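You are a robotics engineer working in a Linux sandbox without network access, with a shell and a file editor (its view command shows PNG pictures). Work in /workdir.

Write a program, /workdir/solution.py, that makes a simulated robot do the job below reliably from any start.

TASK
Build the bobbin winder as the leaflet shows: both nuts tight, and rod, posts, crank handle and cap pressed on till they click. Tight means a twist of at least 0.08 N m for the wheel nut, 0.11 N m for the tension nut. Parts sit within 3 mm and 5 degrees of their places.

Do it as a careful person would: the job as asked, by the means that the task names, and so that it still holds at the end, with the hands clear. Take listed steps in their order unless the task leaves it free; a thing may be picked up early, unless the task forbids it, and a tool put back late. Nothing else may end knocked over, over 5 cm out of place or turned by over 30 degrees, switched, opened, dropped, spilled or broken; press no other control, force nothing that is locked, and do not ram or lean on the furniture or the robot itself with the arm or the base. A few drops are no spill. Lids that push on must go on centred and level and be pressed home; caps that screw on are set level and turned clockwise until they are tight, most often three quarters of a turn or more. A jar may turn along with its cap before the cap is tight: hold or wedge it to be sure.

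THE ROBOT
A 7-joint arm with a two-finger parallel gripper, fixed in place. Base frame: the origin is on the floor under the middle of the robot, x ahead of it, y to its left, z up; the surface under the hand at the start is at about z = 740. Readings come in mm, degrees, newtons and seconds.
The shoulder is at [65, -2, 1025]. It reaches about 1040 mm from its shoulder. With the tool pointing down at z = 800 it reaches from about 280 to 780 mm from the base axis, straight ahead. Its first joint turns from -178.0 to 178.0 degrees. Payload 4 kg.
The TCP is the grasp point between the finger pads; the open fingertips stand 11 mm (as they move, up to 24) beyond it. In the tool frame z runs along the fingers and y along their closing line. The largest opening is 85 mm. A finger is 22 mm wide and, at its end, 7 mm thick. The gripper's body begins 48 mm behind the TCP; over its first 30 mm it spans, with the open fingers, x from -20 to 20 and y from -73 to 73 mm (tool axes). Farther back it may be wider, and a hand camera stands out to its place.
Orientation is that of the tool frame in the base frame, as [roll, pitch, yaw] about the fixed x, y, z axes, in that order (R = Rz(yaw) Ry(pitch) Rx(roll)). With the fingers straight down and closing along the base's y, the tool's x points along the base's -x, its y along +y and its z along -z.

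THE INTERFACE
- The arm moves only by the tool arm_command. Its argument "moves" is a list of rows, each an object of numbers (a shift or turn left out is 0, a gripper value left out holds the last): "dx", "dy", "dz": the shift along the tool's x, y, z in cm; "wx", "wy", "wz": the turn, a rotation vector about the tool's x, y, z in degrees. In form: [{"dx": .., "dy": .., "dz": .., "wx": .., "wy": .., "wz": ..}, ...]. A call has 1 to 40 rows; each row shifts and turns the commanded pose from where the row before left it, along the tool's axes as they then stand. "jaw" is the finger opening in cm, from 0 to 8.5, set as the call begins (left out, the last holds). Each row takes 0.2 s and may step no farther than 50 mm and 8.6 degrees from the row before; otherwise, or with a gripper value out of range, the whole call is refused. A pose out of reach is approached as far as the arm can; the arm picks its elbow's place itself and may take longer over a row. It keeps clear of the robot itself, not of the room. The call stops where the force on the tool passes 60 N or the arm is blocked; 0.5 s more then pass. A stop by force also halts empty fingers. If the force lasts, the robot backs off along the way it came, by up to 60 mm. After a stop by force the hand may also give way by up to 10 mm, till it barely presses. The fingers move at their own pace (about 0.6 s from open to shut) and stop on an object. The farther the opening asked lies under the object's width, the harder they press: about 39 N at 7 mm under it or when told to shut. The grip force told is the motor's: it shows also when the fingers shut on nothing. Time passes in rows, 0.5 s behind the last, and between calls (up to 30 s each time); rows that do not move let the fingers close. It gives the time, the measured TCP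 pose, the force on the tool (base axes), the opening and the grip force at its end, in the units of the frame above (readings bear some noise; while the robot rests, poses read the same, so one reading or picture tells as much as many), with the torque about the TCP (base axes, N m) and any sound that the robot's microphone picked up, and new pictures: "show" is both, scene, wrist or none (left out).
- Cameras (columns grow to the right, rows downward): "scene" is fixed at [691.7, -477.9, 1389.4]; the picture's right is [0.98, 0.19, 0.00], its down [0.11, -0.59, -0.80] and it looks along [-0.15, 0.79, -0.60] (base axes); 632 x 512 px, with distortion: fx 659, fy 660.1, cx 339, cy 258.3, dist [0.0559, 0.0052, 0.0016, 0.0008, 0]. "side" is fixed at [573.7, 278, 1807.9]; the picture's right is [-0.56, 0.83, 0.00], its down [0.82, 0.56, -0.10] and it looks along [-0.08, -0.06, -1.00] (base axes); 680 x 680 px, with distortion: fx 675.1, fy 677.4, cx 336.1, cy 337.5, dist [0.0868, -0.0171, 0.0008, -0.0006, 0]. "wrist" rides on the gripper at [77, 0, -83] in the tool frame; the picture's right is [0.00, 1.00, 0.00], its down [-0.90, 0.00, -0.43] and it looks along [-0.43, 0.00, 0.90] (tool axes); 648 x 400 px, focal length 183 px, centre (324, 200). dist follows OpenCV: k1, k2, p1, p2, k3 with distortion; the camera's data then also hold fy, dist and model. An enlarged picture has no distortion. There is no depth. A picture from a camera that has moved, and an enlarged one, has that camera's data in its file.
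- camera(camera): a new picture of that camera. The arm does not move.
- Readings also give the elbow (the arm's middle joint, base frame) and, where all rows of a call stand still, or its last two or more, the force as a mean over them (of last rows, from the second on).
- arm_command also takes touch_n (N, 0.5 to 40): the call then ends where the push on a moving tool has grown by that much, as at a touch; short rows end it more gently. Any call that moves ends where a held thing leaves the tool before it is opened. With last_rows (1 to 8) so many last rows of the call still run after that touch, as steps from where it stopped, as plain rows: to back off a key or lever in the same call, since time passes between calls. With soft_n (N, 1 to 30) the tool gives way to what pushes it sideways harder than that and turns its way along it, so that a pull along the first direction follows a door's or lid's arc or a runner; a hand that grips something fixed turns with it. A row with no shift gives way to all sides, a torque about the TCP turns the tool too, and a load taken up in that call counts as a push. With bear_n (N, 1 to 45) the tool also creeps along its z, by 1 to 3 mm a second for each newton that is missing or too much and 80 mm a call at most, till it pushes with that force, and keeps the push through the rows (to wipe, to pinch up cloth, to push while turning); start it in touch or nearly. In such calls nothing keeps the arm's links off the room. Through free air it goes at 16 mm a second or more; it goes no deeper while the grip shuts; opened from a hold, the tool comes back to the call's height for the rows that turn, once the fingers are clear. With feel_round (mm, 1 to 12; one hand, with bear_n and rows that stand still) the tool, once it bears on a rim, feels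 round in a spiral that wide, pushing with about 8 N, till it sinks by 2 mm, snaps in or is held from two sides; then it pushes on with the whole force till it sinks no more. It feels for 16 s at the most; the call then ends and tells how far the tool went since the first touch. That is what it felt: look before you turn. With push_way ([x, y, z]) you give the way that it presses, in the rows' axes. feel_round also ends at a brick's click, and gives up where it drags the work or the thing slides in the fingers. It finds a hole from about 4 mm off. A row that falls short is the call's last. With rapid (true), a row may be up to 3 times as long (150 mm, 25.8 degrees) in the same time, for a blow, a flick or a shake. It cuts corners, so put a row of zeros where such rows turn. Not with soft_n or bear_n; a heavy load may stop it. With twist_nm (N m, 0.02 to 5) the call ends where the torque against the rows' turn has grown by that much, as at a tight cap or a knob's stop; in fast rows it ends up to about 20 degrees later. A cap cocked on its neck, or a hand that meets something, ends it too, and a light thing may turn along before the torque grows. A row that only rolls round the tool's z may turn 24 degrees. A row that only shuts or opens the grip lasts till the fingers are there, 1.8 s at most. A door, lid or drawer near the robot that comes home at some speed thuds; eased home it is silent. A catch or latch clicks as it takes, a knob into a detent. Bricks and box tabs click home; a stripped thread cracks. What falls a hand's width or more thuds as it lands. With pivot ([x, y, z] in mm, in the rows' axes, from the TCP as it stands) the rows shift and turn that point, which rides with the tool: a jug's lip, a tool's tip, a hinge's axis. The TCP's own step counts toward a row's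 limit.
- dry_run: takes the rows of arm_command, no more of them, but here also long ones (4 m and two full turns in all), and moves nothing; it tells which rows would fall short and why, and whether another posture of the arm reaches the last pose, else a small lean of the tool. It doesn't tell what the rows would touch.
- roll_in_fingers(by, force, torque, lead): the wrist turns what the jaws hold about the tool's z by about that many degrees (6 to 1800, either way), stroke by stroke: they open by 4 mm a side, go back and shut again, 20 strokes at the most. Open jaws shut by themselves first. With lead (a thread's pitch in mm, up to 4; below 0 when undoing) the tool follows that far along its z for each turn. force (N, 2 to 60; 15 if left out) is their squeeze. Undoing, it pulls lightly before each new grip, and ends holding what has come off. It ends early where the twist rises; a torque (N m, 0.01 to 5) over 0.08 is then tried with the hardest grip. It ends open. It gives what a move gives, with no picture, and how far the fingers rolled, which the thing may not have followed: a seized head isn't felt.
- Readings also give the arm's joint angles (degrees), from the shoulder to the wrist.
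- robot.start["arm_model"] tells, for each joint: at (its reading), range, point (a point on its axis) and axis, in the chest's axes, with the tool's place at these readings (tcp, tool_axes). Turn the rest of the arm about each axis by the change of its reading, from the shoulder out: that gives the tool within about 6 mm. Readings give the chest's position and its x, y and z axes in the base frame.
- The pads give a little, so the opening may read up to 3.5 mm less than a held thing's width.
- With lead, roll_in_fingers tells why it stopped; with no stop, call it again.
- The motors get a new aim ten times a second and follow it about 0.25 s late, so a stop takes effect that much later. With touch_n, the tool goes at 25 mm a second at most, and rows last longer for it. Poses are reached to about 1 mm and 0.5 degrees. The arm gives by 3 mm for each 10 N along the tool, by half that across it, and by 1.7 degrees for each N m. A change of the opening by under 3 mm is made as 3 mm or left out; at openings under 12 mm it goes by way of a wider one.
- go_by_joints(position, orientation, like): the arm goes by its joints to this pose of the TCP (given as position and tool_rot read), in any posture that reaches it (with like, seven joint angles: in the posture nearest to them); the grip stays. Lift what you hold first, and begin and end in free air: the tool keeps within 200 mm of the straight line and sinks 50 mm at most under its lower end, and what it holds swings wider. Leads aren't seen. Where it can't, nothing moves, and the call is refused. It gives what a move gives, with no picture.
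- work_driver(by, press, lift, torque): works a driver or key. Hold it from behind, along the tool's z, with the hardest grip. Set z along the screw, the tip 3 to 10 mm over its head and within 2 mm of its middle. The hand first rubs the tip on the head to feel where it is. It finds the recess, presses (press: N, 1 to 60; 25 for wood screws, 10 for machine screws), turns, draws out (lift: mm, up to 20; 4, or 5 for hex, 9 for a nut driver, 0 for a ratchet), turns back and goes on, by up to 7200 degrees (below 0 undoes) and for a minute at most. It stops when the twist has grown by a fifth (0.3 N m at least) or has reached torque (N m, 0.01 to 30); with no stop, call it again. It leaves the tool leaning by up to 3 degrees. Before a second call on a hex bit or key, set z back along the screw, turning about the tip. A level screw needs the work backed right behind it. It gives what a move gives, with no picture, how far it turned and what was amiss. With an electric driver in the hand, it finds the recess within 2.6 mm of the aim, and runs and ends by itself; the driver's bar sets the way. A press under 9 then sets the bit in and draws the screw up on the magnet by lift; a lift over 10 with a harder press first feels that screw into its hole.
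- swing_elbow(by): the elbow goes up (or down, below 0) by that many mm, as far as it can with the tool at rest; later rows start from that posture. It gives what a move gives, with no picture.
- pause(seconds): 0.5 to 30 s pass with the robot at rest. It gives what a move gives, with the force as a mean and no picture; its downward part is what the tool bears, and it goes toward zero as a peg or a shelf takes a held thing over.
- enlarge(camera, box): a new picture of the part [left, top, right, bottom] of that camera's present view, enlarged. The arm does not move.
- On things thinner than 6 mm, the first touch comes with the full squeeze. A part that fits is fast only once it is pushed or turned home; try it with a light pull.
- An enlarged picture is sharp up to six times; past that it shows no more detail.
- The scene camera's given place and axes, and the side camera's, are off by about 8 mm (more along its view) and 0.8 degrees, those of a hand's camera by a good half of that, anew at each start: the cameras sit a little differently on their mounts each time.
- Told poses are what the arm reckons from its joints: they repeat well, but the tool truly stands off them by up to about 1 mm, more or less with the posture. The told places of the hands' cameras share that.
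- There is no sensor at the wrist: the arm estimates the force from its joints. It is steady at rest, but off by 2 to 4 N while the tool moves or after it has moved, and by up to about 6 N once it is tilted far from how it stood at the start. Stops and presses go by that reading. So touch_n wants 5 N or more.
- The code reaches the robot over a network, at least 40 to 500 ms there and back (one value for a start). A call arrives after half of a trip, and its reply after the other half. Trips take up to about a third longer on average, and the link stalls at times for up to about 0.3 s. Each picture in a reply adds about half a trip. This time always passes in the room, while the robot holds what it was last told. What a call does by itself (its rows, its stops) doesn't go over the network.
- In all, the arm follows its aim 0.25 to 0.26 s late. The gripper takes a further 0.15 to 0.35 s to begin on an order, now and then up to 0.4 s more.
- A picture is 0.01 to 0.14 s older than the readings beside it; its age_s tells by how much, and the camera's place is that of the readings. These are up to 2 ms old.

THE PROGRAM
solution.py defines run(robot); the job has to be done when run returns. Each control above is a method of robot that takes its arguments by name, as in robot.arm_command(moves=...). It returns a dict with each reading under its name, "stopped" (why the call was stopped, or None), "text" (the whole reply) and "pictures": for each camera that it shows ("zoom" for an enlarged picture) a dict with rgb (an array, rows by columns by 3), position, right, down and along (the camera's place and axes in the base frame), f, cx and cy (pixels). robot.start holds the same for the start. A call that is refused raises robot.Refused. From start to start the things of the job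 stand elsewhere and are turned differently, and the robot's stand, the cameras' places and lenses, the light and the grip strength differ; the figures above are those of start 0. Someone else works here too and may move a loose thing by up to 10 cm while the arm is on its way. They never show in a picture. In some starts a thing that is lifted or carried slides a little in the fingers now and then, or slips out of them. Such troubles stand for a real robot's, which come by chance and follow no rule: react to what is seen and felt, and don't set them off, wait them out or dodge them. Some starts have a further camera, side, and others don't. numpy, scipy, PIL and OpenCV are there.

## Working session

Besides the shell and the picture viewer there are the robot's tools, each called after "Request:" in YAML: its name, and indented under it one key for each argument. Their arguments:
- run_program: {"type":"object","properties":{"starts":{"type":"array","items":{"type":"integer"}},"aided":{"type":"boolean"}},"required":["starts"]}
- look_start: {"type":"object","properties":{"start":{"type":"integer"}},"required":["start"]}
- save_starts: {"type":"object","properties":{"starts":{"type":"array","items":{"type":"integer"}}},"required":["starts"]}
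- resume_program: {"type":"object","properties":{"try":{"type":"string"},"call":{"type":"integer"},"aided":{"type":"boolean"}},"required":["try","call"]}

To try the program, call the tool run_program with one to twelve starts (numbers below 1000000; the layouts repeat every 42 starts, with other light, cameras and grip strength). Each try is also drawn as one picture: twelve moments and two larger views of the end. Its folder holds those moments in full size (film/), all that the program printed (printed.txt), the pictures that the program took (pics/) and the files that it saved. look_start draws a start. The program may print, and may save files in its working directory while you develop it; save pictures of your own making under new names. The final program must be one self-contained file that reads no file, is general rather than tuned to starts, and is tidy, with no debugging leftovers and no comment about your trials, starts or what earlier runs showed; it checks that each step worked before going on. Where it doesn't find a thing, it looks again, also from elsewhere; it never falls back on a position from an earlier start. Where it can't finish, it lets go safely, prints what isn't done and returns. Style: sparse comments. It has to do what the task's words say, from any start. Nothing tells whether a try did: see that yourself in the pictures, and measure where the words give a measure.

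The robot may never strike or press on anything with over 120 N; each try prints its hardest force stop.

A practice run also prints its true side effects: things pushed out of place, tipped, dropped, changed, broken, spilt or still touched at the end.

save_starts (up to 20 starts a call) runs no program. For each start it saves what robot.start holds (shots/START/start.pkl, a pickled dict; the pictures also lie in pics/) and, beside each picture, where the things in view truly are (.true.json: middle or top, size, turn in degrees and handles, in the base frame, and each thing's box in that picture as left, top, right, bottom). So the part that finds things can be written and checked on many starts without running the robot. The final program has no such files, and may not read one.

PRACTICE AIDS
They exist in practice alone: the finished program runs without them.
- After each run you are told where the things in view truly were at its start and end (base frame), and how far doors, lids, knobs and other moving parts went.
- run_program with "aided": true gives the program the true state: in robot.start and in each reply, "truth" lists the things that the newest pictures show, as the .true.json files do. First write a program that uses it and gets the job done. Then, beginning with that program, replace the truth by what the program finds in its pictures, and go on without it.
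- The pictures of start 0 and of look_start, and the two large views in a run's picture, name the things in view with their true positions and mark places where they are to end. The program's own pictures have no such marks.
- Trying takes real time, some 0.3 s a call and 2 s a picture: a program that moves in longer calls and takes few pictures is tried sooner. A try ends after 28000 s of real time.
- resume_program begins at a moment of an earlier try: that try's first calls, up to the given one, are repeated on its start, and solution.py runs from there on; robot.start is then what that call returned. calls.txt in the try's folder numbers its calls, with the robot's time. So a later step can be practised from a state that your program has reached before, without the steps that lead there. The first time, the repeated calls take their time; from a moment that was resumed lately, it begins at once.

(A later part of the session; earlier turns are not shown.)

```bash
cd /workdir && cat src/10_geometry.py src/20_shapes.py src/30_hand.py
```

```text
"""Builds the bobbin winder of the leaflet. Lengths are in mm, angles in degrees."""
import contextlib
import functools
import itertools
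from collections import namedtuple

import cv2
import numpy as np
from scipy import ndimage
from scipy.optimize import linear_sum_assignment
from scipy.spatial.transform import Rotation

X, Y, Z = np.eye(3)
LEVEL = X + Y
norm = np.linalg.norm


class Setback(Exception):
    """A step went wrong and may be tried again."""


# ---------------------------------------------------------------- geometry

def unit(v):
    v = np.asarray(v, float)
    return v / (norm(v, axis=-1, keepdims=True) + 1e-12)


def angle(a, b):
    return np.degrees(np.arccos(np.clip((unit(a) * unit(b)).sum(-1), -1, 1)))


def wrap(degrees):
    return (degrees + 180) % 360 - 180


def bearing(v):
    return np.degrees(np.arctan2(v[1], v[0]))


def turn(axis, degrees):
    spin = np.radians(degrees)[..., None] * unit(axis)
    return cv2.Rodrigues(spin)[0] if spin.ndim == 1 else Rotation.from_rotvec(spin).as_matrix()


def swing(a, b):
    """The least rotation that takes direction a to direction b."""
    return turn(np.cross(a, b) + 1e-9 * X, angle(a, b))


def frame(place=(0, 0, 0), rotation=np.eye(3)):
    pose = np.zeros(np.broadcast_shapes(np.shape(place)[:-1], rotation.shape[:-2]) + (4, 4))
    pose[..., :3, :3], pose[..., :3, 3], pose[..., 3, 3] = rotation, place, 1
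    return pose


def inv(pose):
    return frame(-pose[:3, :3].T @ pose[:3, 3], pose[:3, :3].T)


def carry(pose, points):
    return np.asarray(points) @ pose[:3, :3].T + pose[:3, 3]


def shifted(pose, by):
    return frame(by) @ pose


def twist(x):
    return frame(x[:3], Rotation.from_rotvec(np.radians(x[3:6])).as_matrix())


def about(point, rotation):
    return frame(point - rotation @ point, rotation)


def grid(*axes):
    return np.stack(np.meshgrid(*axes, indexing="ij"), -1).reshape(-1, len(axes)).astype(float)


def span(reach, step):
    return np.arange(-round(reach / step), round(reach / step) + 1) * step


def level_shifts(reach, step):
    return grid(span(reach, step), span(reach, step), [0])


def yawed(pose, yaws):
    return [about(pose[:3, 3], turn(Z, yaw)) @ pose for yaw in yaws]


HALF_TURN = frame(rotation=turn(Z, 180))


class Solid:
    """A box, or a cylinder along its z."""

    def __init__(self, pose, half, is_round=False):
        self.pose, self.half, self.is_round = pose, np.asarray(half, float), is_round
        self.back = inv(pose)

    def distance(self, points):
        x, y, z = np.abs(carry(self.back, points)).T
        if self.is_round:
            x, y = np.hypot(x, y), y - 1e3
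        x, y, z = x - self.half[0], y - self.half[1], z - self.half[2]
        outside = np.sqrt(np.maximum(x, 0) ** 2 + np.maximum(y, 0) ** 2 + np.maximum(z, 0) ** 2)
        return outside + np.minimum(np.maximum(np.maximum(x, y), z), 0)

    def hides(self, eye, points, grow=0.0):
        start, half = carry(self.back, eye)[:, None], self.half[:, None] + grow
        way = self.back[:3, :3] @ (points - eye).T + 1e-9
        a, b = (-half - start) / way, (half - start) / way
        enter, leave = np.minimum(a, b).max(0), np.maximum(a, b).min(0)
        if self.is_round:
            square = way[0] ** 2 + way[1] ** 2
            middle = -(way[0] * start[0] + way[1] * start[1]) / square
            outside = start[0] ** 2 + start[1] ** 2 - half[0] ** 2
            root = np.sqrt(np.maximum(middle ** 2 - outside / square, 0))
            enter, leave = np.maximum(enter, middle - root), np.minimum(leave, middle + root)
        return (enter < leave) & (enter < 1) & (leave > 0)


def hidden(solids, eye, points):
    mask = np.zeros(len(points), bool)
    for solid in solids:
        mask |= solid.hides(eye, points)
    return mask
# ---------------------------------------------------------------- the kit

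def circle(radius, z, count):
    a = np.arange(count) * 2 * np.pi / count
    return (np.column_stack([radius * np.cos(a), radius * np.sin(a), np.full(count, z)]),
            np.column_stack([-np.sin(a), np.cos(a), np.zeros(count)]))


def stroke(a, b, step):
    count = max(1, round(norm(b - a) / step))
    points = a + (np.arange(count)[:, None] + 0.5) / count * (b - a)
    return points, np.tile(unit(b - a), (count, 1)), np.full(count, norm(b - a) / count)


def joined(pieces):
    return tuple(np.concatenate(column) for column in zip(*pieces))


class Shape:
    """Gives its outline as points, tangents and lengths, and its bulk as solids."""
    extras = ()

    def edges(self, eye, step):
        pieces = [self.own_edges(eye, step)]
        for shape, offset in self.extras:
            points, tangents, lengths = shape.edges(eye - offset, min(step, 1.0))
            pieces.append((points + offset, tangents, lengths))
        return joined(pieces)

    def solids(self, pose):
        return self.own_solids(pose) + [
            solid for shape, offset in self.extras for solid in shape.solids(pose @ frame(offset))]


class Turned(Shape):
    """A body of revolution; its profile of (radius, height) runs out, up and in again."""
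    CELL = 0.1

    def __init__(self, name, profile, bulk=None, grip=None, tint=None, either_way=False,
                 lying=90, marks=(), extras=()):
        self.name, self.tint, self.either_way, self.lying = name, tint, either_way, lying
        self.marks, self.extras = marks, extras
        self.profile = np.array(profile, float)
        self.radius, self.height = self.profile.max(0)
        self.bulk = bulk or [(self.radius, 0, self.height)]
        self.grip = grip or self.bulk[0]
        self.reach = np.hypot(self.radius, self.height / 2)
        along = np.roll(self.profile, -1, 0) - self.profile
        self.normals = unit(along[:, ::-1] * [1, -1])
        cells = np.round(self.profile / self.CELL).astype(np.int32) + [0, 5]
        section = np.zeros(cells.max(0)[::-1] + 5, np.uint8)
        self.section = cv2.erode(cv2.fillPoly(section, [cells], 1), np.ones((5, 5))) > 0

    def own_solids(self, pose):
        return [Solid(pose @ frame(Z * (low + high) / 2), (r, r, (high - low) / 2), True)
                for r, low, high in self.bulk]

    def covered(self, eye, points):
        steps = np.cumsum(np.linspace(0.5, max(0.8, self.reach / 12), 40))
        probes = points[:, None] + unit(eye - points)[:, None] * steps[:, None]
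        rows = np.clip(probes[..., 2] / self.CELL + 5.5, 0, len(self.section) - 1)
        columns = np.minimum(np.hypot(probes[..., 0], probes[..., 1]) / self.CELL + 0.5,
                             self.section.shape[1] - 1)
        return self.section[rows.astype(int), columns.astype(int)].any(1)

    def own_edges(self, eye, step):
        points, tangents, lengths = self.outline(round(angle(eye, Z) / 2), round(8 * np.log(norm(eye))), step)
        spin = turn(Z, bearing(eye)).T
        return points @ spin, tangents @ spin, lengths

    @functools.lru_cache(maxsize=3000)
    def outline(self, slant, distance, step):
        eye = np.exp(distance / 8) * turn(Y, 2 * slant)[:, 2]
        off, pieces = abs(eye[0]) + 1e-6, []
        creases = zip(self.profile, np.roll(self.normals, 1, 0), self.normals)
        for (r, z), before, after in [*creases, *((mark, (1, 0), (1, 0.6)) for mark in self.marks)]:
            if r < 1:
                continue
            count = max(12, round(2 * np.pi * r / step))
            points, tangents = circle(r, z, count)
            out = points[:, :2] @ eye[:2] / r - r
            a, b = (n[0] * out + n[1] * (eye[2] - z) > 0 for n in (before, after))
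            crowded = (norm(self.profile - (r, z), axis=1) < 1.5).sum() > 1
            inside = (angle(before, after) > 28) * (0.3 if crowded else 0.6)
            weight = np.where(a & b, inside, a | b) * 2 * np.pi * r / count
            pieces.append((points[weight > 0], tangents[weight > 0], weight[weight > 0]))
        for low, high, n in zip(self.profile, np.roll(self.profile, -1, 0), self.normals):
            cosine = (low[0] - n[1] * (eye[2] - low[1]) / n[0]) / off if n[0] > 0.3 else 2
            if abs(cosine) < 1 and norm(high - low) > 1.5:
                for a in (-np.arccos(cosine), np.arccos(cosine)):
                    ends = [np.array([r * np.cos(a), r * np.sin(a), z]) for r, z in (low, high)]
                    pieces.append(stroke(*ends, step))
        points, tangents, lengths = joined(pieces)
        seen = ~self.covered(eye, points)
        return points[seen], tangents[seen], lengths[seen]

    @functools.lru_cache(maxsize=None)
    def skin(self, step):
        """Points over the sides and ends of the bulk."""
        rings = [(r, z) for r, low, high in self.bulk
                 for z in np.linspace(low, high, 2 + int((high - low) / step))]
        rings += [(s, z) for r, low, high in self.bulk for z in (low, high)
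                  for s in np.arange(r - step, 0, -step)]
        return np.vstack([circle(r, z, max(4, round(2 * np.pi * r / step)))[0] for r, z in rings])

    def lowest(self, rise):
        """Height of the lowest point over the origin, when the axis has this upward part."""
        return (self.profile @ [-np.sqrt(max(0, 1 - rise ** 2)), rise]).min()

    def resting(self, spot, tilt, yaw=0.0):
        """The pose with the axis tilted so far from upright and the middle over a spot."""
        rotation = turn(Z, yaw) @ turn(Y, tilt)
        return frame(spot - LEVEL * rotation[:, 2] * self.height / 2 - Z * self.lowest(rotation[2, 2]),
                     rotation)


class Slab(Shape):
    """A plate whose origin is the middle of its top."""

    def __init__(self, name, half, thickness, holes=(), extras=()):
        self.name, self.half, self.thickness = name, np.array(half, float), thickness
        self.holes, self.extras = holes, extras
        self.corners = np.array([[-1, -1, 0], [1, -1, 0], [1, 1, 0], [-1, 1, 0]]) * [*self.half, 0]

    def own_solids(self, pose):
        return [Solid(pose @ frame(-Z * self.thickness / 2), (*self.half, self.thickness / 2))]

    def own_edges(self, eye, step):
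        pieces = []
        for a, b in zip(self.corners, np.roll(self.corners, -1, 0)):
            slant = unit(a + b) @ unit(eye - (a + b) / 2)
            # A side face seen as a sliver blurs with the edge above it.
            if not 0 < slant < 0.12:
                points, tangents, lengths = stroke(a, b, 3 * step)
                pieces.append((points, tangents, lengths / 3))
        for x, y, r in self.holes:
            points, tangents = circle(r, 0, 24)
            pieces.append((points + [x, y, 0], tangents, np.full(24, r / 4)))
        return joined(pieces)


def ring(outer, bore, height, bevel=0.8):
    top = height - bevel
    return [(bore, bevel), (bore + bevel, 0), (outer - bevel, 0), (outer, bevel),
            (outer, top), (outer - bevel, height), (bore + bevel, height), (bore, top)]


def pin(radius, height, bevel=1.0):
    return Turned("pin", [(0, 0), (radius, 0), (radius, height - bevel),
                          (radius - bevel, height), (0, height)])


STEEL = "grey, or yellow or green where it mirrors"
CRANK = np.array([39.0, 0, 12])
CRANK_PIN = pin(3.5, 14)
COLLAR = Turned("brass collar", ring(10.5, 5.3, 10), tint="yellow", either_way=True)
WHEEL = Turned("drive wheel", [(5.25, 0), (49, 0), (50, 1), (50, 11), (49, 12), (27, 12), (24, 6.4),
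                               (14.1, 6.4), (14.1, 25), (13.1, 26), (5.25, 26)],
               bulk=[(50, 0, 12), (14, 12, 26)], grip=(14, 12, 25), tint="red",
               extras=[(CRANK_PIN, CRANK)])
SPINDLE = Turned("tyred spindle", [(5.25, 0), (9, 0), (10.6, 0.8), (11.5, 3), (11.5, 9), (10.6, 11.2),
                                   (9, 12), (9, 35), (8, 36), (2.8, 36), (2.8, 47), (1.8, 48), (0, 48),
                                   (0, 24), (5.25, 24)],
                 bulk=[(11.5, 0, 12), (9, 12, 36), (2.8, 36, 48)], grip=(9, 12, 35), tint=STEEL,
                 lying=95.5)
HANDLE = Turned("crank handle", [(3.7, 0.8), (4.5, 0), (7, 0), (8, 1), (8, 29.6), (5.6, 32), (0, 32),
                                 (0, 16), (3.7, 16)], grip=(8, 1, 30), tint="yellow")
WHEEL_NUT = Turned("wheel nut", ring(13, 3.3, 13), tint="grey", either_way=True)
DISC = Turned("tension disc", [(3.3, 0), (12.5, 1.5), (12.5, 3.3), (3.3, 4.8)],
              grip=(12.5, 1.5, 3.3), tint=STEEL, either_way=True, lying=9)
SPRING = Turned("tension spring", [(5.5, 0), (6.8, 0), (6.8, 16), (5.5, 16)], tint=STEEL,
                either_way=True, marks=[(6.8, z) for z in (2.7, 5.3, 8, 10.7, 13.3)])
TENSION_NUT = Turned("tension nut", ring(11, 3.3, 13), tint="yellow", either_way=True)
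RED_POST = Turned("red post", [(0, 0), (4, 0), (5, 1), (5, 12), (8, 12), (8, 68), (6, 70), (0, 70)],
                  bulk=[(5, 0, 12), (8, 12, 70)], grip=(8, 12, 68), tint="red")
GUIDE = Turned("white post", [(0, 0), (2.2, 0), (3, 0.8), (3, 12), (7, 12), (7, 34), (3.6, 37), (7, 40),
                              (7, 46.3), (5.2, 48), (0, 48)],
               bulk=[(3, 0, 12), (7, 12, 48)], grip=(7, 12, 34), tint="grey")
ROD = Turned("spool rod", [(0, 0), (3, 0), (4, 1), (4, 12), (8, 12), (8, 18), (3.2, 18), (3.2, 95),
                           (2.2, 96), (0, 96)],
             bulk=[(4, 0, 12), (8, 12, 18), (3.2, 18, 96)], grip=(3.2, 18, 95), tint=STEEL,
             lying=93.6)
SEAT = Turned("spool seat", ring(22, 3.6, 9), tint="grey", either_way=True)
SPOOL = Turned("large spool", [(3.6, 0.8), (4.4, 0), (19.2, 0), (20, 0.8), (20, 3), (19, 3), (19, 55),
                               (20, 55), (20, 57.2), (19.2, 58), (4.4, 58), (3.6, 57.2)],
               tint="yellow and grey", either_way=True)
CAP = Turned("cap", [(3.4, 0.8), (4.2, 0), (11.4, 0), (12, 0.6), (12, 12), (11.6, 13.3), (10.6, 14.4),
                     (9, 15), (0, 16), (0, 11), (3.4, 11)], grip=(12, 0.5, 12.5), tint="blue")
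BOBBIN = Turned("metal bobbin", [(3, 0), (12.7, 0), (12.7, 1), (4.5, 1), (4.5, 10), (12.7, 10),
                                 (12.7, 11), (3, 11)], grip=(12.7, 10, 11), tint="blue", either_way=True)

AXLE_AT, SPINDLE_AT, STUD_AT = np.array([[92.0, 8, 0], [30.3, 8, 0], [-62, -42, 0]])
ROD_AT, GUIDE_AT, RED_POST_AT = np.array([[-108.0, 36, 0], [-122, -42, 0], [-4, -26, 0]])
PEGS_AT = np.array([[-50.0, 46, 0], [-8, 50, 0]])
AXLE = Turned("axle", [(0, 0), (5, 0), (5, 36.5), (4, 37.5), (3, 37.5), (3, 47.5), (2, 48.5), (0, 48.5)],
              bulk=[(5, 0, 37.5), (3, 37.5, 48.5)])
STUD = Turned("stud", [(0, 0), (7, 0), (7, 6.5), (6, 7.5), (3, 7.5), (3, 45.6), (2, 46.6), (0, 46.6)],
              bulk=[(7, 0, 7.5), (3, 7.5, 46.6)])
SPINDLE_PIN, PEG = pin(5, 29.6, 1.5), pin(2.8, 12)
BASE = Slab("winder base", (150, 70), 22,
            holes=[(*ROD_AT[:2], 4.3), (*GUIDE_AT[:2], 3.25), (*RED_POST_AT[:2], 5.25)],
            extras=[(AXLE, AXLE_AT), (SPINDLE_PIN, SPINDLE_AT), (STUD, STUD_AT),
                    (PEG, PEGS_AT[0]), (PEG, PEGS_AT[1])])
RACK_SLOTS = [(DISC, (0, -116, 8)), (DISC, (58, -116, 8)),
              (ROD, (-58, 116, -12)), (RED_POST, (58, 116, -12))]
RACK = Slab("rack", (85, 145), 16, holes=[(0, 116, 3.3)],
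            extras=[(pin(6, 8, 0.1), np.array([x, -116.0, 0])) for x in (0, 58)])
LEAFLET, LEAFLET_SLOPE = Slab("leaflet", (210, 148.5), 220), 60
TABLE, TABLE_HEIGHT = Slab("table", (420, 294.5), 30), 740.0

KIT = [COLLAR, COLLAR, WHEEL, SPINDLE, HANDLE, WHEEL_NUT, DISC, DISC, SPRING, TENSION_NUT,
       RED_POST, GUIDE, ROD, SEAT, SPOOL, CAP, BOBBIN, BOBBIN, BOBBIN]


class Thing:
    def __init__(self, shape, pose):
        self.shape, self.pose = shape, pose

    @property
    def place(self):
        return self.pose[:3, 3]

    @property
    def axis(self):
        return self.pose[:3, 2]

    @property
    def middle(self):
        return self.place + self.axis * self.shape.height / 2

    @property
    def top(self):
        return self.place[2] - self.shape.lowest(-self.axis[2])

    def solids(self):
        return self.shape.solids(self.pose)

    def reversed(self):
        return Thing(self.shape, self.pose @ about(Z * self.shape.height / 2, turn(X, 180)))

    def inset(self, points):
        """How far points lie within a slab's outline."""
        return (self.shape.half - np.abs(carry(inv(self.pose), points)[..., :2])).min(-1)
# ---------------------------------------------------------------- the hand's shape

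LENS = frame((77, -0.4, -82.55), turn(Y, -25.487) @ turn(Z, 90))
WIDE_OPEN = 85.0
PAD_HALF, PAD_LENGTH = 11.0, 37.0


def tip_reach(opening):
    """How far the fingertips stand beyond the TCP."""
    return np.interp(opening, [0, 12, 25, 40, 60, 85], [24.2, 24.5, 24.0, 22.4, 18.9, 11.1])


def hand_boxes(opening):
    """Lower and upper corners of the hand's boxes in the tool frame; the first four are fingers."""
    h, tip = opening / 2, tip_reach(opening)
    paired = [((-11, h, tip - 38), (11, h + 7, tip)),
              ((-9, h + 7, tip - 45), (9, h + 13.5, tip - 5)),
              ((-14, h + 1, tip - 60), (14, h + 31, tip - 39)),
              ((-20, max(h - 14, h / 2 + 2), -92), (20, max(64, h + 31), tip - 56))]
    boxes = []
    for (x0, y0, z0), (x1, y1, z1) in paired:
        boxes += [((x0, y0, z0), (x1, y1, z1)), ((x0, -y1, z0), (x1, -y0, z1))]
    boxes += [((-20, -42, -100), (20, 42, -48)), ((-53, -17, -116), (-30, 17, -81)),
              ((60, -22, -114), (95, 22, -82)), ((30, -42, -162), (75, 42, -135)),
              ((-38, -38, -200), (38, 38, -98)), ((-46, -46, -360), (46, 46, -200))]
    return np.array(boxes, float)


def hand_solids(pose, opening):
    """The part of the hand that its camera sees."""
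    return [Solid(pose @ frame((low + high) / 2), (high - low) / 2 + 0.6)
            for low, high in hand_boxes(opening)[:9]]


@functools.lru_cache(maxsize=None)
def hand_skin(opening):
    """For each box of the hand, points over it and the extra room that it wants."""
    pieces = []
    for k, (low, high) in enumerate(hand_boxes(opening)):
        step, extra = (4, 0) if k < 4 else (9, 3) if k < 11 else (20, 10)
        box = grid(*(np.linspace(a, b, 2 + int((b - a) / step)) for a, b in zip(low, high)))
        pieces.append((box[(np.isclose(box, low) | np.isclose(box, high)).any(1)], extra))
    return pieces


class Body:
    """What moves with the tool: the hand at some opening and the thing that it holds."""

    def __init__(self, opening, held=None):
        self.pieces = list(hand_skin(round(opening)))
        if held:
            self.pieces.append((carry(held.pose, held.shape.skin(6)), 0))
        self.centres = np.array([points.mean(0) for points, _ in self.pieces])
        self.radii = np.array([norm(points - points.mean(0), axis=1).max() + extra
                               for points, extra in self.pieces])

    def lowest(self, pose):
        return min(carry(pose, points)[:, 2].min() for points, _ in self.pieces)

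    def gap(self, poses, solids, enough):
        """The least distance to the solids over these poses, told up to enough."""
        poses = np.reshape(poses, (-1, 4, 4))
        turns, places = np.swapaxes(poses[:, :3, :3], 1, 2), poses[:, None, :3, 3]
        centres = (self.centres @ turns + places).reshape(-1, 3)
        for solid in solids:
            near = solid.distance(centres).reshape(len(poses), -1) < self.radii + enough
            for k in np.flatnonzero(near.any(0)):
                points, extra = self.pieces[k]
                points = (points @ turns[near[:, k]] + places[near[:, k]]).reshape(-1, 3)
                enough = min(enough, solid.distance(points).min() - extra)
                if enough < 0:
                    return enough
        return enough
```

```bash
cd /workdir && cat src/40_vision.py src/50_arm.py src/60_room.py
```

```text
# ---------------------------------------------------------------- pictures

CHANCE = 0.17  # share of an outline that clutter may bear out


class View:
    """A picture with the pose of its camera and the solids that stand in its way."""

    def __init__(self, rgb, pose, focal, centre, blinds=()):
        self.rgb, self.pose, self.focal, self.centre = rgb, pose, focal, np.asarray(centre, float)
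        self.blinds, self.source = list(blinds), self

    @property
    def eye(self):
        return self.pose[:3, 3]

    def tone(self):
        return cv2.GaussianBlur(16 * np.sqrt(self.rgb.astype(np.float32) + 12), (0, 0), 0.7)

    def grain(self):
        """Edge direction as (cos 2a, sin 2a), faded where the edge drowns in noise."""
        gx, gy = (cv2.Sobel(self.tone, cv2.CV_32F, *order) / 8 for order in ((1, 0), (0, 1)))
        xx, yy, xy = (cv2.GaussianBlur((a * b).sum(2), (0, 0), 0.8)
                      for a, b in ((gx, gx), (gy, gy), (gx, gy)))
        power = xx + yy
        floor = 3 * np.median(power[::3, ::3]) + 4 + 0.5 * cv2.GaussianBlur(power, (0, 0), 2.5)
        return np.dstack([xx - yy, 2 * xy]) / (power + floor)[..., None]

    def pixels(self, local):
        return self.centre + self.focal * local[..., :2] / np.maximum(local[..., 2:], 1)

    def project(self, points):
        return self.pixels(carry(inv(self.pose), points))

    def within(self, pixels, margin=2):
        size = np.array(self.rgb.shape[1::-1])
        return ((pixels > margin) & (pixels < size - 1 - margin)).all(-1)

    def shows(self, points, solids=()):
        return (self.source.within(self.source.project(points))
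                & ~hidden([*self.blinds, *solids], self.eye, points))

    def patch(self, point, radius, scale, solids=()):
        """The view turned to face a point, at so many pixels to the mm there."""
        way = carry(inv(self.pose), point)
        rotation, focal, half = swing(Z, way), scale * norm(way), int(radius * scale)
        fine = 2 if focal * way[2] < 0.6 * self.focal * norm(way) else 1
        size = (2 * half + 1) * fine
        old = np.array([[self.focal, 0, self.centre[0]], [0, self.focal, self.centre[1]], [0, 0, 1]])
        new = np.array([[1, 0, (1 - size) / 2], [0, 1, (1 - size) / 2], [0, 0, focal * fine]])
        rgb = cv2.warpPerspective(self.rgb, old @ rotation @ new, (size, size),
                                  flags=cv2.WARP_INVERSE_MAP | cv2.INTER_CUBIC,
                                  borderMode=cv2.BORDER_REPLICATE)
        rgb = cv2.resize(rgb, (2 * half + 1,) * 2, interpolation=cv2.INTER_AREA)
        view = View(rgb, self.pose @ frame(rotation=rotation), focal, (half, half),
                    [s for s in (*self.blinds, *solids) if s.hides(self.eye, point[None], radius)[0]])
        view.source = self
        return view

    def shrunk(self, times):
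        rgb = cv2.resize(self.rgb, None, fx=1 / times, fy=1 / times, interpolation=cv2.INTER_AREA)
        return View(rgb, self.pose, self.focal / times, (self.centre + 0.5) / times - 0.5, self.blinds)


def sample(image, pixels):
    pixels = pixels.astype(np.float32)
    return cv2.remap(image, pixels[..., 0], pixels[..., 1], cv2.INTER_LINEAR,
                     borderMode=cv2.BORDER_REPLICATE)


class Trace:
    """The edges of a shape as one view should show them."""

    def __init__(self, shape, pose, view, solids=(), step=1.0):
        points, tangents, lengths = shape.edges(carry(inv(pose), view.eye), step)
        seen = view.shows(carry(pose, points), solids)
        self.view, self.points, self.lengths = view, points[seen], lengths[seen]
        self.pixels = view.project(carry(pose, self.points))
        along = view.project(carry(pose, self.points + 0.1 * tangents[seen])) - self.pixels
        self.across = unit(along)[:, ::-1] * [1, -1]

    def support(self, shifts=np.zeros((1, 1, 2))):
        """Length of outline that the picture bears out, for each shift in pixels."""
        if not len(self.points):
            return np.zeros(len(shifts))
        x, y = self.across.T
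        wanted = np.column_stack([x * x - y * y, 2 * x * y]) * self.lengths[:, None]
        pixels, shifts = self.pixels.astype(np.float32), shifts.astype(np.float32)
        found = cv2.remap(self.view.grain, pixels[:, 0] + shifts[..., 0], pixels[:, 1] + shifts[..., 1],
                          cv2.INTER_LINEAR)
        return found.reshape(len(shifts), -1) @ wanted.ravel().astype(np.float32)

    def offsets(self, reach):
        """Distance across the outline to the best edge in the picture, and that edge's weight."""
        steps = np.arange(-int(reach) - 2, int(reach) + 3)
        line = self.pixels[:, None] + steps[:, None] * self.across[:, None]
        along = self.across[:, None, ::-1] * [1, -1]
        tones = sum(sample(self.view.tone, line + a * along) for a in (-1.5, 0, 1.5)) / 3
        slope = norm(tones[:, 2:] - tones[:, :-2], axis=2) / 2
        mid, steps = slope[:, 1:-1], steps[2:-2]
        peak = (mid >= slope[:, :-2]) & (mid > slope[:, 2:])
        best = (peak * mid / (mid + 8) * np.exp(-0.85 * (steps / reach) ** 2)).argmax(1)
        rows = np.arange(len(best))
        a, b, c = (slope[rows, best + k] for k in range(3))
        offset = steps[best] + np.clip(0.5 * (a - c) / np.minimum(a - 2 * b + c, -1e-6), -0.5, 0.5)
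        return offset, peak[rows, best] * b * b / (b * b + 25) * self.lengths


def fit_edges(shape, views, placing, spread, reaches, solids=(), mounting=None):
    """Finds x so that the shape at placing(x) lies on the pictures' edges; spread is x's prior."""
    spread = np.asarray(spread, float)
    x = np.zeros(len(spread))
    told, prior = [view.pose for view in views], np.diag(1 / spread ** 2)
    mounting = mounting or (lambda x: np.eye(4))
    for reach in reaches:
        rows = []
        nudged = [(placing(x + d), mounting(x + d)) for d in 0.01 * np.eye(len(x))]
        for view, camera in zip(views, told):
            trace = Trace(shape, placing(x), view, solids)
            if len(trace.points) > 3:
                moved = [view.pixels(carry(inv(camera @ mount) @ pose, trace.points))
                         for pose, mount in nudged]
                slopes = ((moved - trace.pixels) * trace.across).sum(2).T / 0.01
                rows.append((slopes, *trace.offsets(reach)))
        if not rows:
            break
        slopes, offsets, weights = joined(rows)
        step = np.zeros(len(x))
        for scale in (0.7, 0.7, 0.4, 0.3, 0.3, 0.3):
            robust = weights / (1 + ((offsets - slopes @ step) / (scale * reach)) ** 2) ** 2
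            step = np.linalg.solve(slopes.T * robust @ slopes + prior,
                                   slopes.T * robust @ offsets - prior @ x)
        x += step
        for view, camera in zip(views, told):
            view.pose = camera @ mounting(x)
    return x


def agreement(shape, pose, views, solids=()):
    """Share of the outline in view that the pictures bear out."""
    traces = [Trace(shape, pose, view, solids) for view in views]
    return sum(t.support()[0] for t in traces) / (sum(t.lengths.sum() for t in traces) + 5)


def slid(pose):
    """Placing by a shift and a turn about the vertical."""
    return lambda x: frame(pose[:3, 3] + x[:3], turn(Z, x[3]) @ pose[:3, :3])


def best_shift(shape, pose, views, shifts, solids=(), step=1.0, exact=False):
    """Of these shifts, the one that the pictures bear out best: support, length in view, shift."""
    total, length = np.zeros(len(shifts)), 0.0
    for view in views:
        trace = Trace(shape, pose, view, solids, step)
        if len(trace.points):
            points = carry(pose, trace.points if exact else trace.points.mean(0, keepdims=True))
            total += np.concatenate([
                trace.support(view.project(points + some[:, None]) - view.project(points))
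                for some in np.array_split(shifts, 1 + len(shifts) // 2000)])
            length += trace.lengths.sum()
    return total.max(), length, shifts[total.argmax()]


def best_pose(shape, poses, views, shifts, **options):
    tries = [(*best_shift(shape, pose, views, shifts, **options), pose) for pose in poses]
    _, _, shift, pose = max(tries, key=lambda t: t[0] - CHANCE * t[1])
    return shifted(pose, shift)


def fitted(shape, pose, views, spread, solids=()):
    """The pose, shifted and turned about the vertical on to the pictures' edges."""
    return slid(pose)(fit_edges(shape, views, slid(pose), spread, [4, 3, 2, 2], solids))
# ---------------------------------------------------------------- the arm

SHOULDER = np.array([60.0, 0, 1024.9])
UPPER_ARM, FOREARM, HAND_LENGTH = 420.8, 314.3, 309.5


def pointing_down(yaw):
    """Tool axes with the fingers down and the camera's side toward this bearing."""
    return turn(Z, yaw) @ np.diag([1.0, -1, -1])


def posture(poses):
    """Joint angles with the elbow up; NaN out of reach."""
    wrist = poses[..., :3, 3] - HAND_LENGTH * poses[..., :3, 2] - SHOULDER
    cosine = ((wrist ** 2).sum(-1) - UPPER_ARM ** 2 - FOREARM ** 2) / (2 * UPPER_ARM * FOREARM)
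    elbow = np.arccos(np.where(np.abs(cosine) < 1, cosine, np.nan))
    slew = np.arctan2(wrist[..., 1], wrist[..., 0])
    lift = (np.arctan2(norm(wrist[..., :2], axis=-1), wrist[..., 2])
            - np.arctan2(FOREARM * np.sin(elbow), UPPER_ARM + FOREARM * np.cos(elbow)))
    forearm = turn(Z, np.degrees(slew)) @ turn(Y, np.degrees(np.nan_to_num(lift + elbow)))
    m = np.swapaxes(forearm, -1, -2) @ poses[..., :3, :3] * [-1, -1, 1]
    return np.degrees(np.stack([slew, lift, 0 * slew, elbow, -np.arctan2(m[..., 1, 2], m[..., 0, 2]),
                                np.arccos(np.clip(m[..., 2, 2], -1, 1)),
                                -np.arctan2(m[..., 2, 1], -m[..., 2, 0])], -1))


def tool_axes(joints):
    q = joints.T
    return turn(Z, q[0]) @ turn(Y, q[1] + q[3]) @ turn(Z, -q[4]) @ turn(Y, q[5]) @ turn(Z, 180 - q[6])


def strain(poses):
    """Near 0 for easy poses, 1 and more near the joints' limits, infinite past them."""
    q = posture(poses)
    slack = np.stack([(q[..., 3] - 16) / 25, (143 - q[..., 3]) / 14, (105 - np.abs(q[..., 4])) / 50,
                      (q[..., 5] - 16) / 20, (111 - q[..., 5]) / 10,
                      (152 - np.abs(q[..., 6])) / 40], -1)
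    return np.where((slack > 0).all(-1), (np.clip(1 - slack, 0, 1) ** 2).sum(-1), np.inf)


def within_reach(poses):
    """Poses moved level, toward or away from the robot, till the elbow can bend to them."""
    wrist = poses[..., :3, 3] - HAND_LENGTH * poses[..., :3, 2] - SHOULDER
    level, length = wrist * LEVEL, np.clip(norm(wrist, axis=-1, keepdims=True), 265, 729)
    return shifted(poses, unit(level) * np.sqrt(length ** 2 - wrist[..., 2:] ** 2) - level)


def outward(point):
    return unit((point - SHOULDER) * LEVEL)


def leaning(point, roll, lean):
    """Tool axes at a point: rolled from the easiest turn, with the fingers leaning outward."""
    return turn(np.cross(outward(point), Z), lean) @ pointing_down(bearing(outward(point)) + roll)


def between(a, b, step=30.0, step_turn=8.0, count=1):
    """Poses along the straight way from a, which is left out, to b."""
    way = b[:3, 3] - a[:3, 3]
    spin = Rotation.from_matrix(a[:3, :3].T @ b[:3, :3]).as_rotvec()
    count = max(count, int(np.ceil(max(norm(way) / step, np.degrees(norm(spin)) / step_turn))))
    shares = np.arange(1, count + 1)[:, None] / count
    return frame(a[:3, 3] + shares * way, a[:3, :3] @ Rotation.from_rotvec(shares * spin).as_matrix())


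def sweep(a, b, bow=0.0, step=42.0, step_turn=7.5):
    """Poses from a, which is left out, round the robot to b, drawn in midway by the bow."""
    start, end = posture(a), posture(b)
    if np.isnan(start + end).any():
        return between(a, b, step, step_turn)
    near, far = a[:3, 3] - SHOULDER, b[:3, 3] - SHOULDER
    slew = wrap(bearing(far) - bearing(near))
    way = turn(Z, -slew) @ far - near

    def along(shares):
        s = shares[:, None]
        places = near + s * way - bow * np.sin(np.pi * s) * outward(a[:3, 3])
        places = SHOULDER + (turn(Z, slew * shares) @ places[..., None])[..., 0]
        return within_reach(frame(places, tool_axes(start + s * (end - start))))

    shares = np.linspace(0, 1, 61)
    poses = along(shares)
    turns = Rotation.from_matrix(poses[:, :3, :3])
    lengths = np.maximum(norm(np.diff(poses[:, :3, 3], axis=0), axis=1) / step,
                         np.degrees((turns[:-1].inv() * turns[1:]).magnitude()) / step_turn)
    gone = np.append(0, np.cumsum(lengths + 1e-9))
    return along(np.interp(np.linspace(0, gone[-1], int(gone[-1]) + 2)[1:], gone, shares))


class Arm:
    """The robot's controls, with the commanded pose (aim) kept beside the measured one."""

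    def __init__(self, robot):
        self.robot, self.mount, self.clicks = robot, np.eye(4), 0
        self.note(robot.start)
        self.aim = self.pose
        picture = robot.start["pictures"]["wrist"]
        self.focal, self.centre = picture["f"], np.array([picture["cx"], picture["cy"]], float)
        self.size = np.array(picture["rgb"].shape[1::-1])

    def note(self, reply):
        rotation = Rotation.from_euler("xyz", reply["tool_rot"], degrees=True)
        self.pose = frame(reply["position"], rotation.as_matrix())
        self.joints, self.opening = np.array(reply["joint angles"]), reply["grip_width"]
        self.force, self.squeeze = np.array(reply["ft_force"]), reply["gripper_force"]
        self.stopped, self.text, self.at_rest = reply["stopped"], reply["text"], False
        self.clicks += any(line.startswith("heard") and ("snap" in line or "click" in line)
                           for line in self.text.splitlines())
        return reply

    def follow(self, poses, **options):
        """Goes through these poses, a row each; tells whether it got to the last."""
        for first in range(0, len(poses), 40):
            way = np.array([self.aim, *poses[first:first + 40]])
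            rows = []
            for a, b in zip(way, way[1:]):
                step = inv(a) @ b
                spin = Rotation.from_matrix(step[:3, :3]).as_rotvec(degrees=True)
                rows.append(dict(zip(("dx", "dy", "dz", "wx", "wy", "wz"),
                                     map(float, (*step[:3, 3] / 10, *spin)))))
            self.note(self.robot.arm_command(moves=rows, **options))
            self.aim = way[-1]
            if "out of reach" in self.text:
                self.aim = self.pose
                return False
            if self.stopped:
                fine = np.vstack([between(a, b, 0.1, 0.1) for a, b in zip(way, way[1:])])
                self.aim = fine[norm((fine - self.pose) * [20, 20, 20, 1], axis=(1, 2)).argmin()]
                return False
        return True

    def glide(self, poses, **options):
        """Follows poses through free air, where the measured pose tells how the aim has drifted."""
        if not self.follow(poses, **options):
            raise Setback(self.stopped or "a pose was out of reach")
        self.aim = between(self.aim, self.pose, count=3)[0]

    def line(self, pose, step=30.0, **options):
        return self.follow(between(self.aim, pose, step), **options)

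    def shift(self, by, step=30.0, **options):
        return self.line(shifted(self.aim, by), step, **options)

    def jaw(self, opening):
        self.note(self.robot.arm_command(moves=[{}], jaw=float(np.clip(opening, 0, WIDE_OPEN)) / 10))

    def go_by_joints(self, pose):
        like = posture(pose)
        euler = Rotation.from_matrix(pose[:3, :3]).as_euler("xyz", degrees=True)
        try:
            self.note(self.robot.go_by_joints(
                position=pose[:3, 3].tolist(), orientation=euler.tolist(),
                like=(self.joints if np.isnan(like).any() else like).tolist()))
        except self.robot.Refused:
            return False
        self.aim = self.pose if self.stopped else pose
        return not self.stopped

    def rest(self):
        if not self.at_rest:
            self.note(self.robot.pause(seconds=0.8))
        self.at_rest = True

    def picture(self, middle=None, zoom=1.0):
        self.rest()
        if zoom <= 1:
            shot = self.robot.camera(camera="wrist")["pictures"]["wrist"]
        else:
            half = self.size / (2 * min(zoom, 6))
            middle = np.clip(middle, half, self.size - half)
            box = [round(v) for v in (*(middle - half), *(middle + half))]
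            shot = self.robot.enlarge(camera="wrist", box=box)["pictures"]["zoom"]
        told = camera_pose(shot)
        self.pose = told @ inv(LENS)
        return View(shot["rgb"], told @ self.mount, shot["f"], (shot["cx"] - 0.5, shot["cy"] - 0.5),
                    hand_solids(self.pose, self.opening))

    def blank(self, pose):
        """The view from a pose of the tool, without its picture."""
        return View(np.empty((*self.size[::-1], 0)), pose @ LENS @ self.mount, self.focal, self.centre,
                    hand_solids(pose, WIDE_OPEN))

    def look(self, point, radius):
        """An enlarged picture of a ball round this point."""
        pixels = self.blank(self.pose).project(point + radius * unit(grid(*[(-1, 0, 1)] * 3)))
        low, high = pixels.min(0), pixels.max(0)
        return self.picture((low + high) / 2, (self.size / (high - low)).min())

    def panorama(self, points, zoom=4):
        """The whole picture, pieced together from enlarged ones where it shows these points."""
        whole = self.picture()
        rgb = cv2.resize(whole.rgb, None, fx=zoom, fy=zoom)
        (width, height), tile = self.size, self.size // zoom
        pixels = whole.project(points[whole.shows(points)])
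        for column, row in np.unique(pixels // tile, axis=0).astype(int):
            sharp = self.picture((np.array([column, row]) + 0.5) * tile, zoom).rgb
            piece = rgb[row * height:(row + 1) * height, column * width:(column + 1) * width]
            sharp = cv2.resize(sharp, (width, height)).astype(np.float32)
            gain = (cv2.blur(piece.astype(np.float32), (91, 91)) + 2) / (cv2.blur(sharp, (91, 91)) + 2)
            piece[:] = np.clip(sharp * gain + 0.5, 0, 255)
        return View(rgb, whole.pose, zoom * whole.focal, zoom * (whole.centre + 0.5) - 0.5, whole.blinds)


def camera_pose(shot):
    u, _, vt = np.linalg.svd(np.column_stack([shot["right"], shot["down"], shot["along"]]))
    return frame(shot["position"], u @ vt)
# ---------------------------------------------------------------- the table and what is on it

class Room:
    def __init__(self):
        self.table = self.base = self.rack = self.leaflet = self.white = None
        self.loose, self.built = [], []

    def solids(self, *but):
        things = [self.table, self.base, self.rack, self.leaflet, *self.built, *self.loose]
        solids = [solid for thing in things if thing and thing not in but for solid in thing.solids()]
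        if self.table and self.table not in but:
            wall = self.table.pose @ frame((0, TABLE.half[1] + 210, 400))
            solids.append(Solid(wall, (900, 200, 600)))
        return solids

    def screens(self, *but):
        return [slab.solids()[0] for slab in (self.base, self.rack, self.leaflet) if slab not in but]

    def fit_furniture(self, views):
        for slab in (self.leaflet, self.rack, self.table):
            pose = best_pose(slab.shape, yawed(slab.pose, span(2.5, 0.5)), views, level_shifts(16, 2),
                             solids=self.screens(slab), step=3, exact=True)
            slab.pose = fitted(slab.shape, pose, views, [3, 3, 0.01, 1], self.screens(slab))
        ground = self.ground(20)
        self.white = np.median(colours_at(views, ground[ground[..., 2] == self.table.place[2]]), axis=0)

    def floor(self, points):
        """Height of the surface under points."""
        return np.select([self.base.inset(points) > 0, self.rack.inset(points) > 0],
                         [self.base.place[2], self.rack.place[2]], self.table.place[2])

    def ground(self, step):
        """An array of points on the surfaces, over the whole table."""
        x, y = (span(half, step) for half in TABLE.half)
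        points = carry(self.table.pose, grid(x, y, [0]))
        points[:, 2] = self.floor(points)
        return points.reshape(len(x), len(y), 3)

    def move_base(self, pose):
        change = pose @ inv(self.base.pose)
        for thing in (self.base, *self.built):
            thing.pose = change @ thing.pose


def plan_view(view, points, solids=()):
    """Colours at a square array of points, and where the view shows them."""
    few = points[::3, ::3]
    seen = view.shows(few.reshape(-1, 3), solids).reshape(few.shape[:2])
    seen = ndimage.binary_erosion(seen, np.ones((3, 3)), border_value=1).repeat(3, 0).repeat(3, 1)
    return sample(view.rgb, view.project(points)), seen[:len(points), :points.shape[1]]


def find_slab(shape, views, centre, reach, hue=None, cell=3.0):
    """The level pose near the centre, and at its height, whose outline the views bear out best."""
    steps = span(reach, cell)
    size, mid = len(steps), len(steps) // 2
    points = centre + np.dstack([*np.meshgrid(steps, steps), np.zeros((size, size))])
    layers, count = 0, 0.3
    for view in views:
        rgb, seen = plan_view(view, points)
        tint = np.log(rgb + 12.0) @ (hue or (0, 0, 0))
        tint = np.clip(tint - np.median(tint[seen & (rgb.sum(2) > np.percentile(rgb.sum(2), 70))]), 0, 0.3)
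        layers = layers + np.dstack([View(rgb, None, 1, (0, 0)).grain, tint]) * seen[..., None]
        count = count + seen[..., None]
    layers = cv2.GaussianBlur((layers / count).astype(np.float32), (0, 0), 1.0)
    a, b = np.round(shape.half / cell).astype(int)
    found = []
    for yaw in np.arange(0, 180, np.degrees(1.5 / max(a, b))):
        turned = cv2.warpAffine(layers, cv2.getRotationMatrix2D((mid, mid), yaw, 1), (size, size))
        grain = turned[..., :2] @ turn(Z, 2 * yaw)[:2, 0].astype(np.float32)
        ends, sides = cv2.blur(grain, (1, 2 * b + 1))[b:-b], -cv2.blur(grain, (2 * a + 1, 1))[:, a:-a]
        score = (ends[:, :-2 * a] + ends[:, 2 * a:] + sides[:-2 * b] + sides[2 * b:]
                 + 3 * cv2.blur(turned[..., 2], (2 * a + 1, 2 * b + 1))[b:-b, a:-a])
        row, column = np.unravel_index(score.argmax(), score.shape)
        found.append((score.max(), yaw, steps[column + a], steps[row + b]))
    _, yaw, x, y = max(found)
    return Thing(shape, frame(centre, turn(Z, yaw)) @ frame((x, y, 0)))


def find_leaflet(table, views):
    """The leaflet leans back from the robot, with its foot on the table."""
    pose = table.pose @ frame(1.5 * Z, turn(X, LEAFLET_SLOPE)) @ frame((0, LEAFLET.half[1], 0))
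    shifts = level_shifts(260, 4) @ table.pose[:3, :3].T
    return Thing(LEAFLET, best_pose(LEAFLET, yawed(pose, span(10, 2)), views, shifts, step=5, exact=True))


def rough_layout(views, centre):
    room = Room()
    room.table = table = find_slab(TABLE, views, centre, 760)
    if table.pose[:3, 1] @ table.place < 0:
        table.pose = table.pose @ HALF_TURN
    room.base = find_slab(BASE, views, table.place + BASE.thickness * Z, 520, hue=(-1, 1, 0))
    room.rack = find_slab(RACK, views, table.place + RACK.thickness * Z, 520, hue=(1, 0, -1))
    room.leaflet = find_leaflet(table, views)
    return room
```

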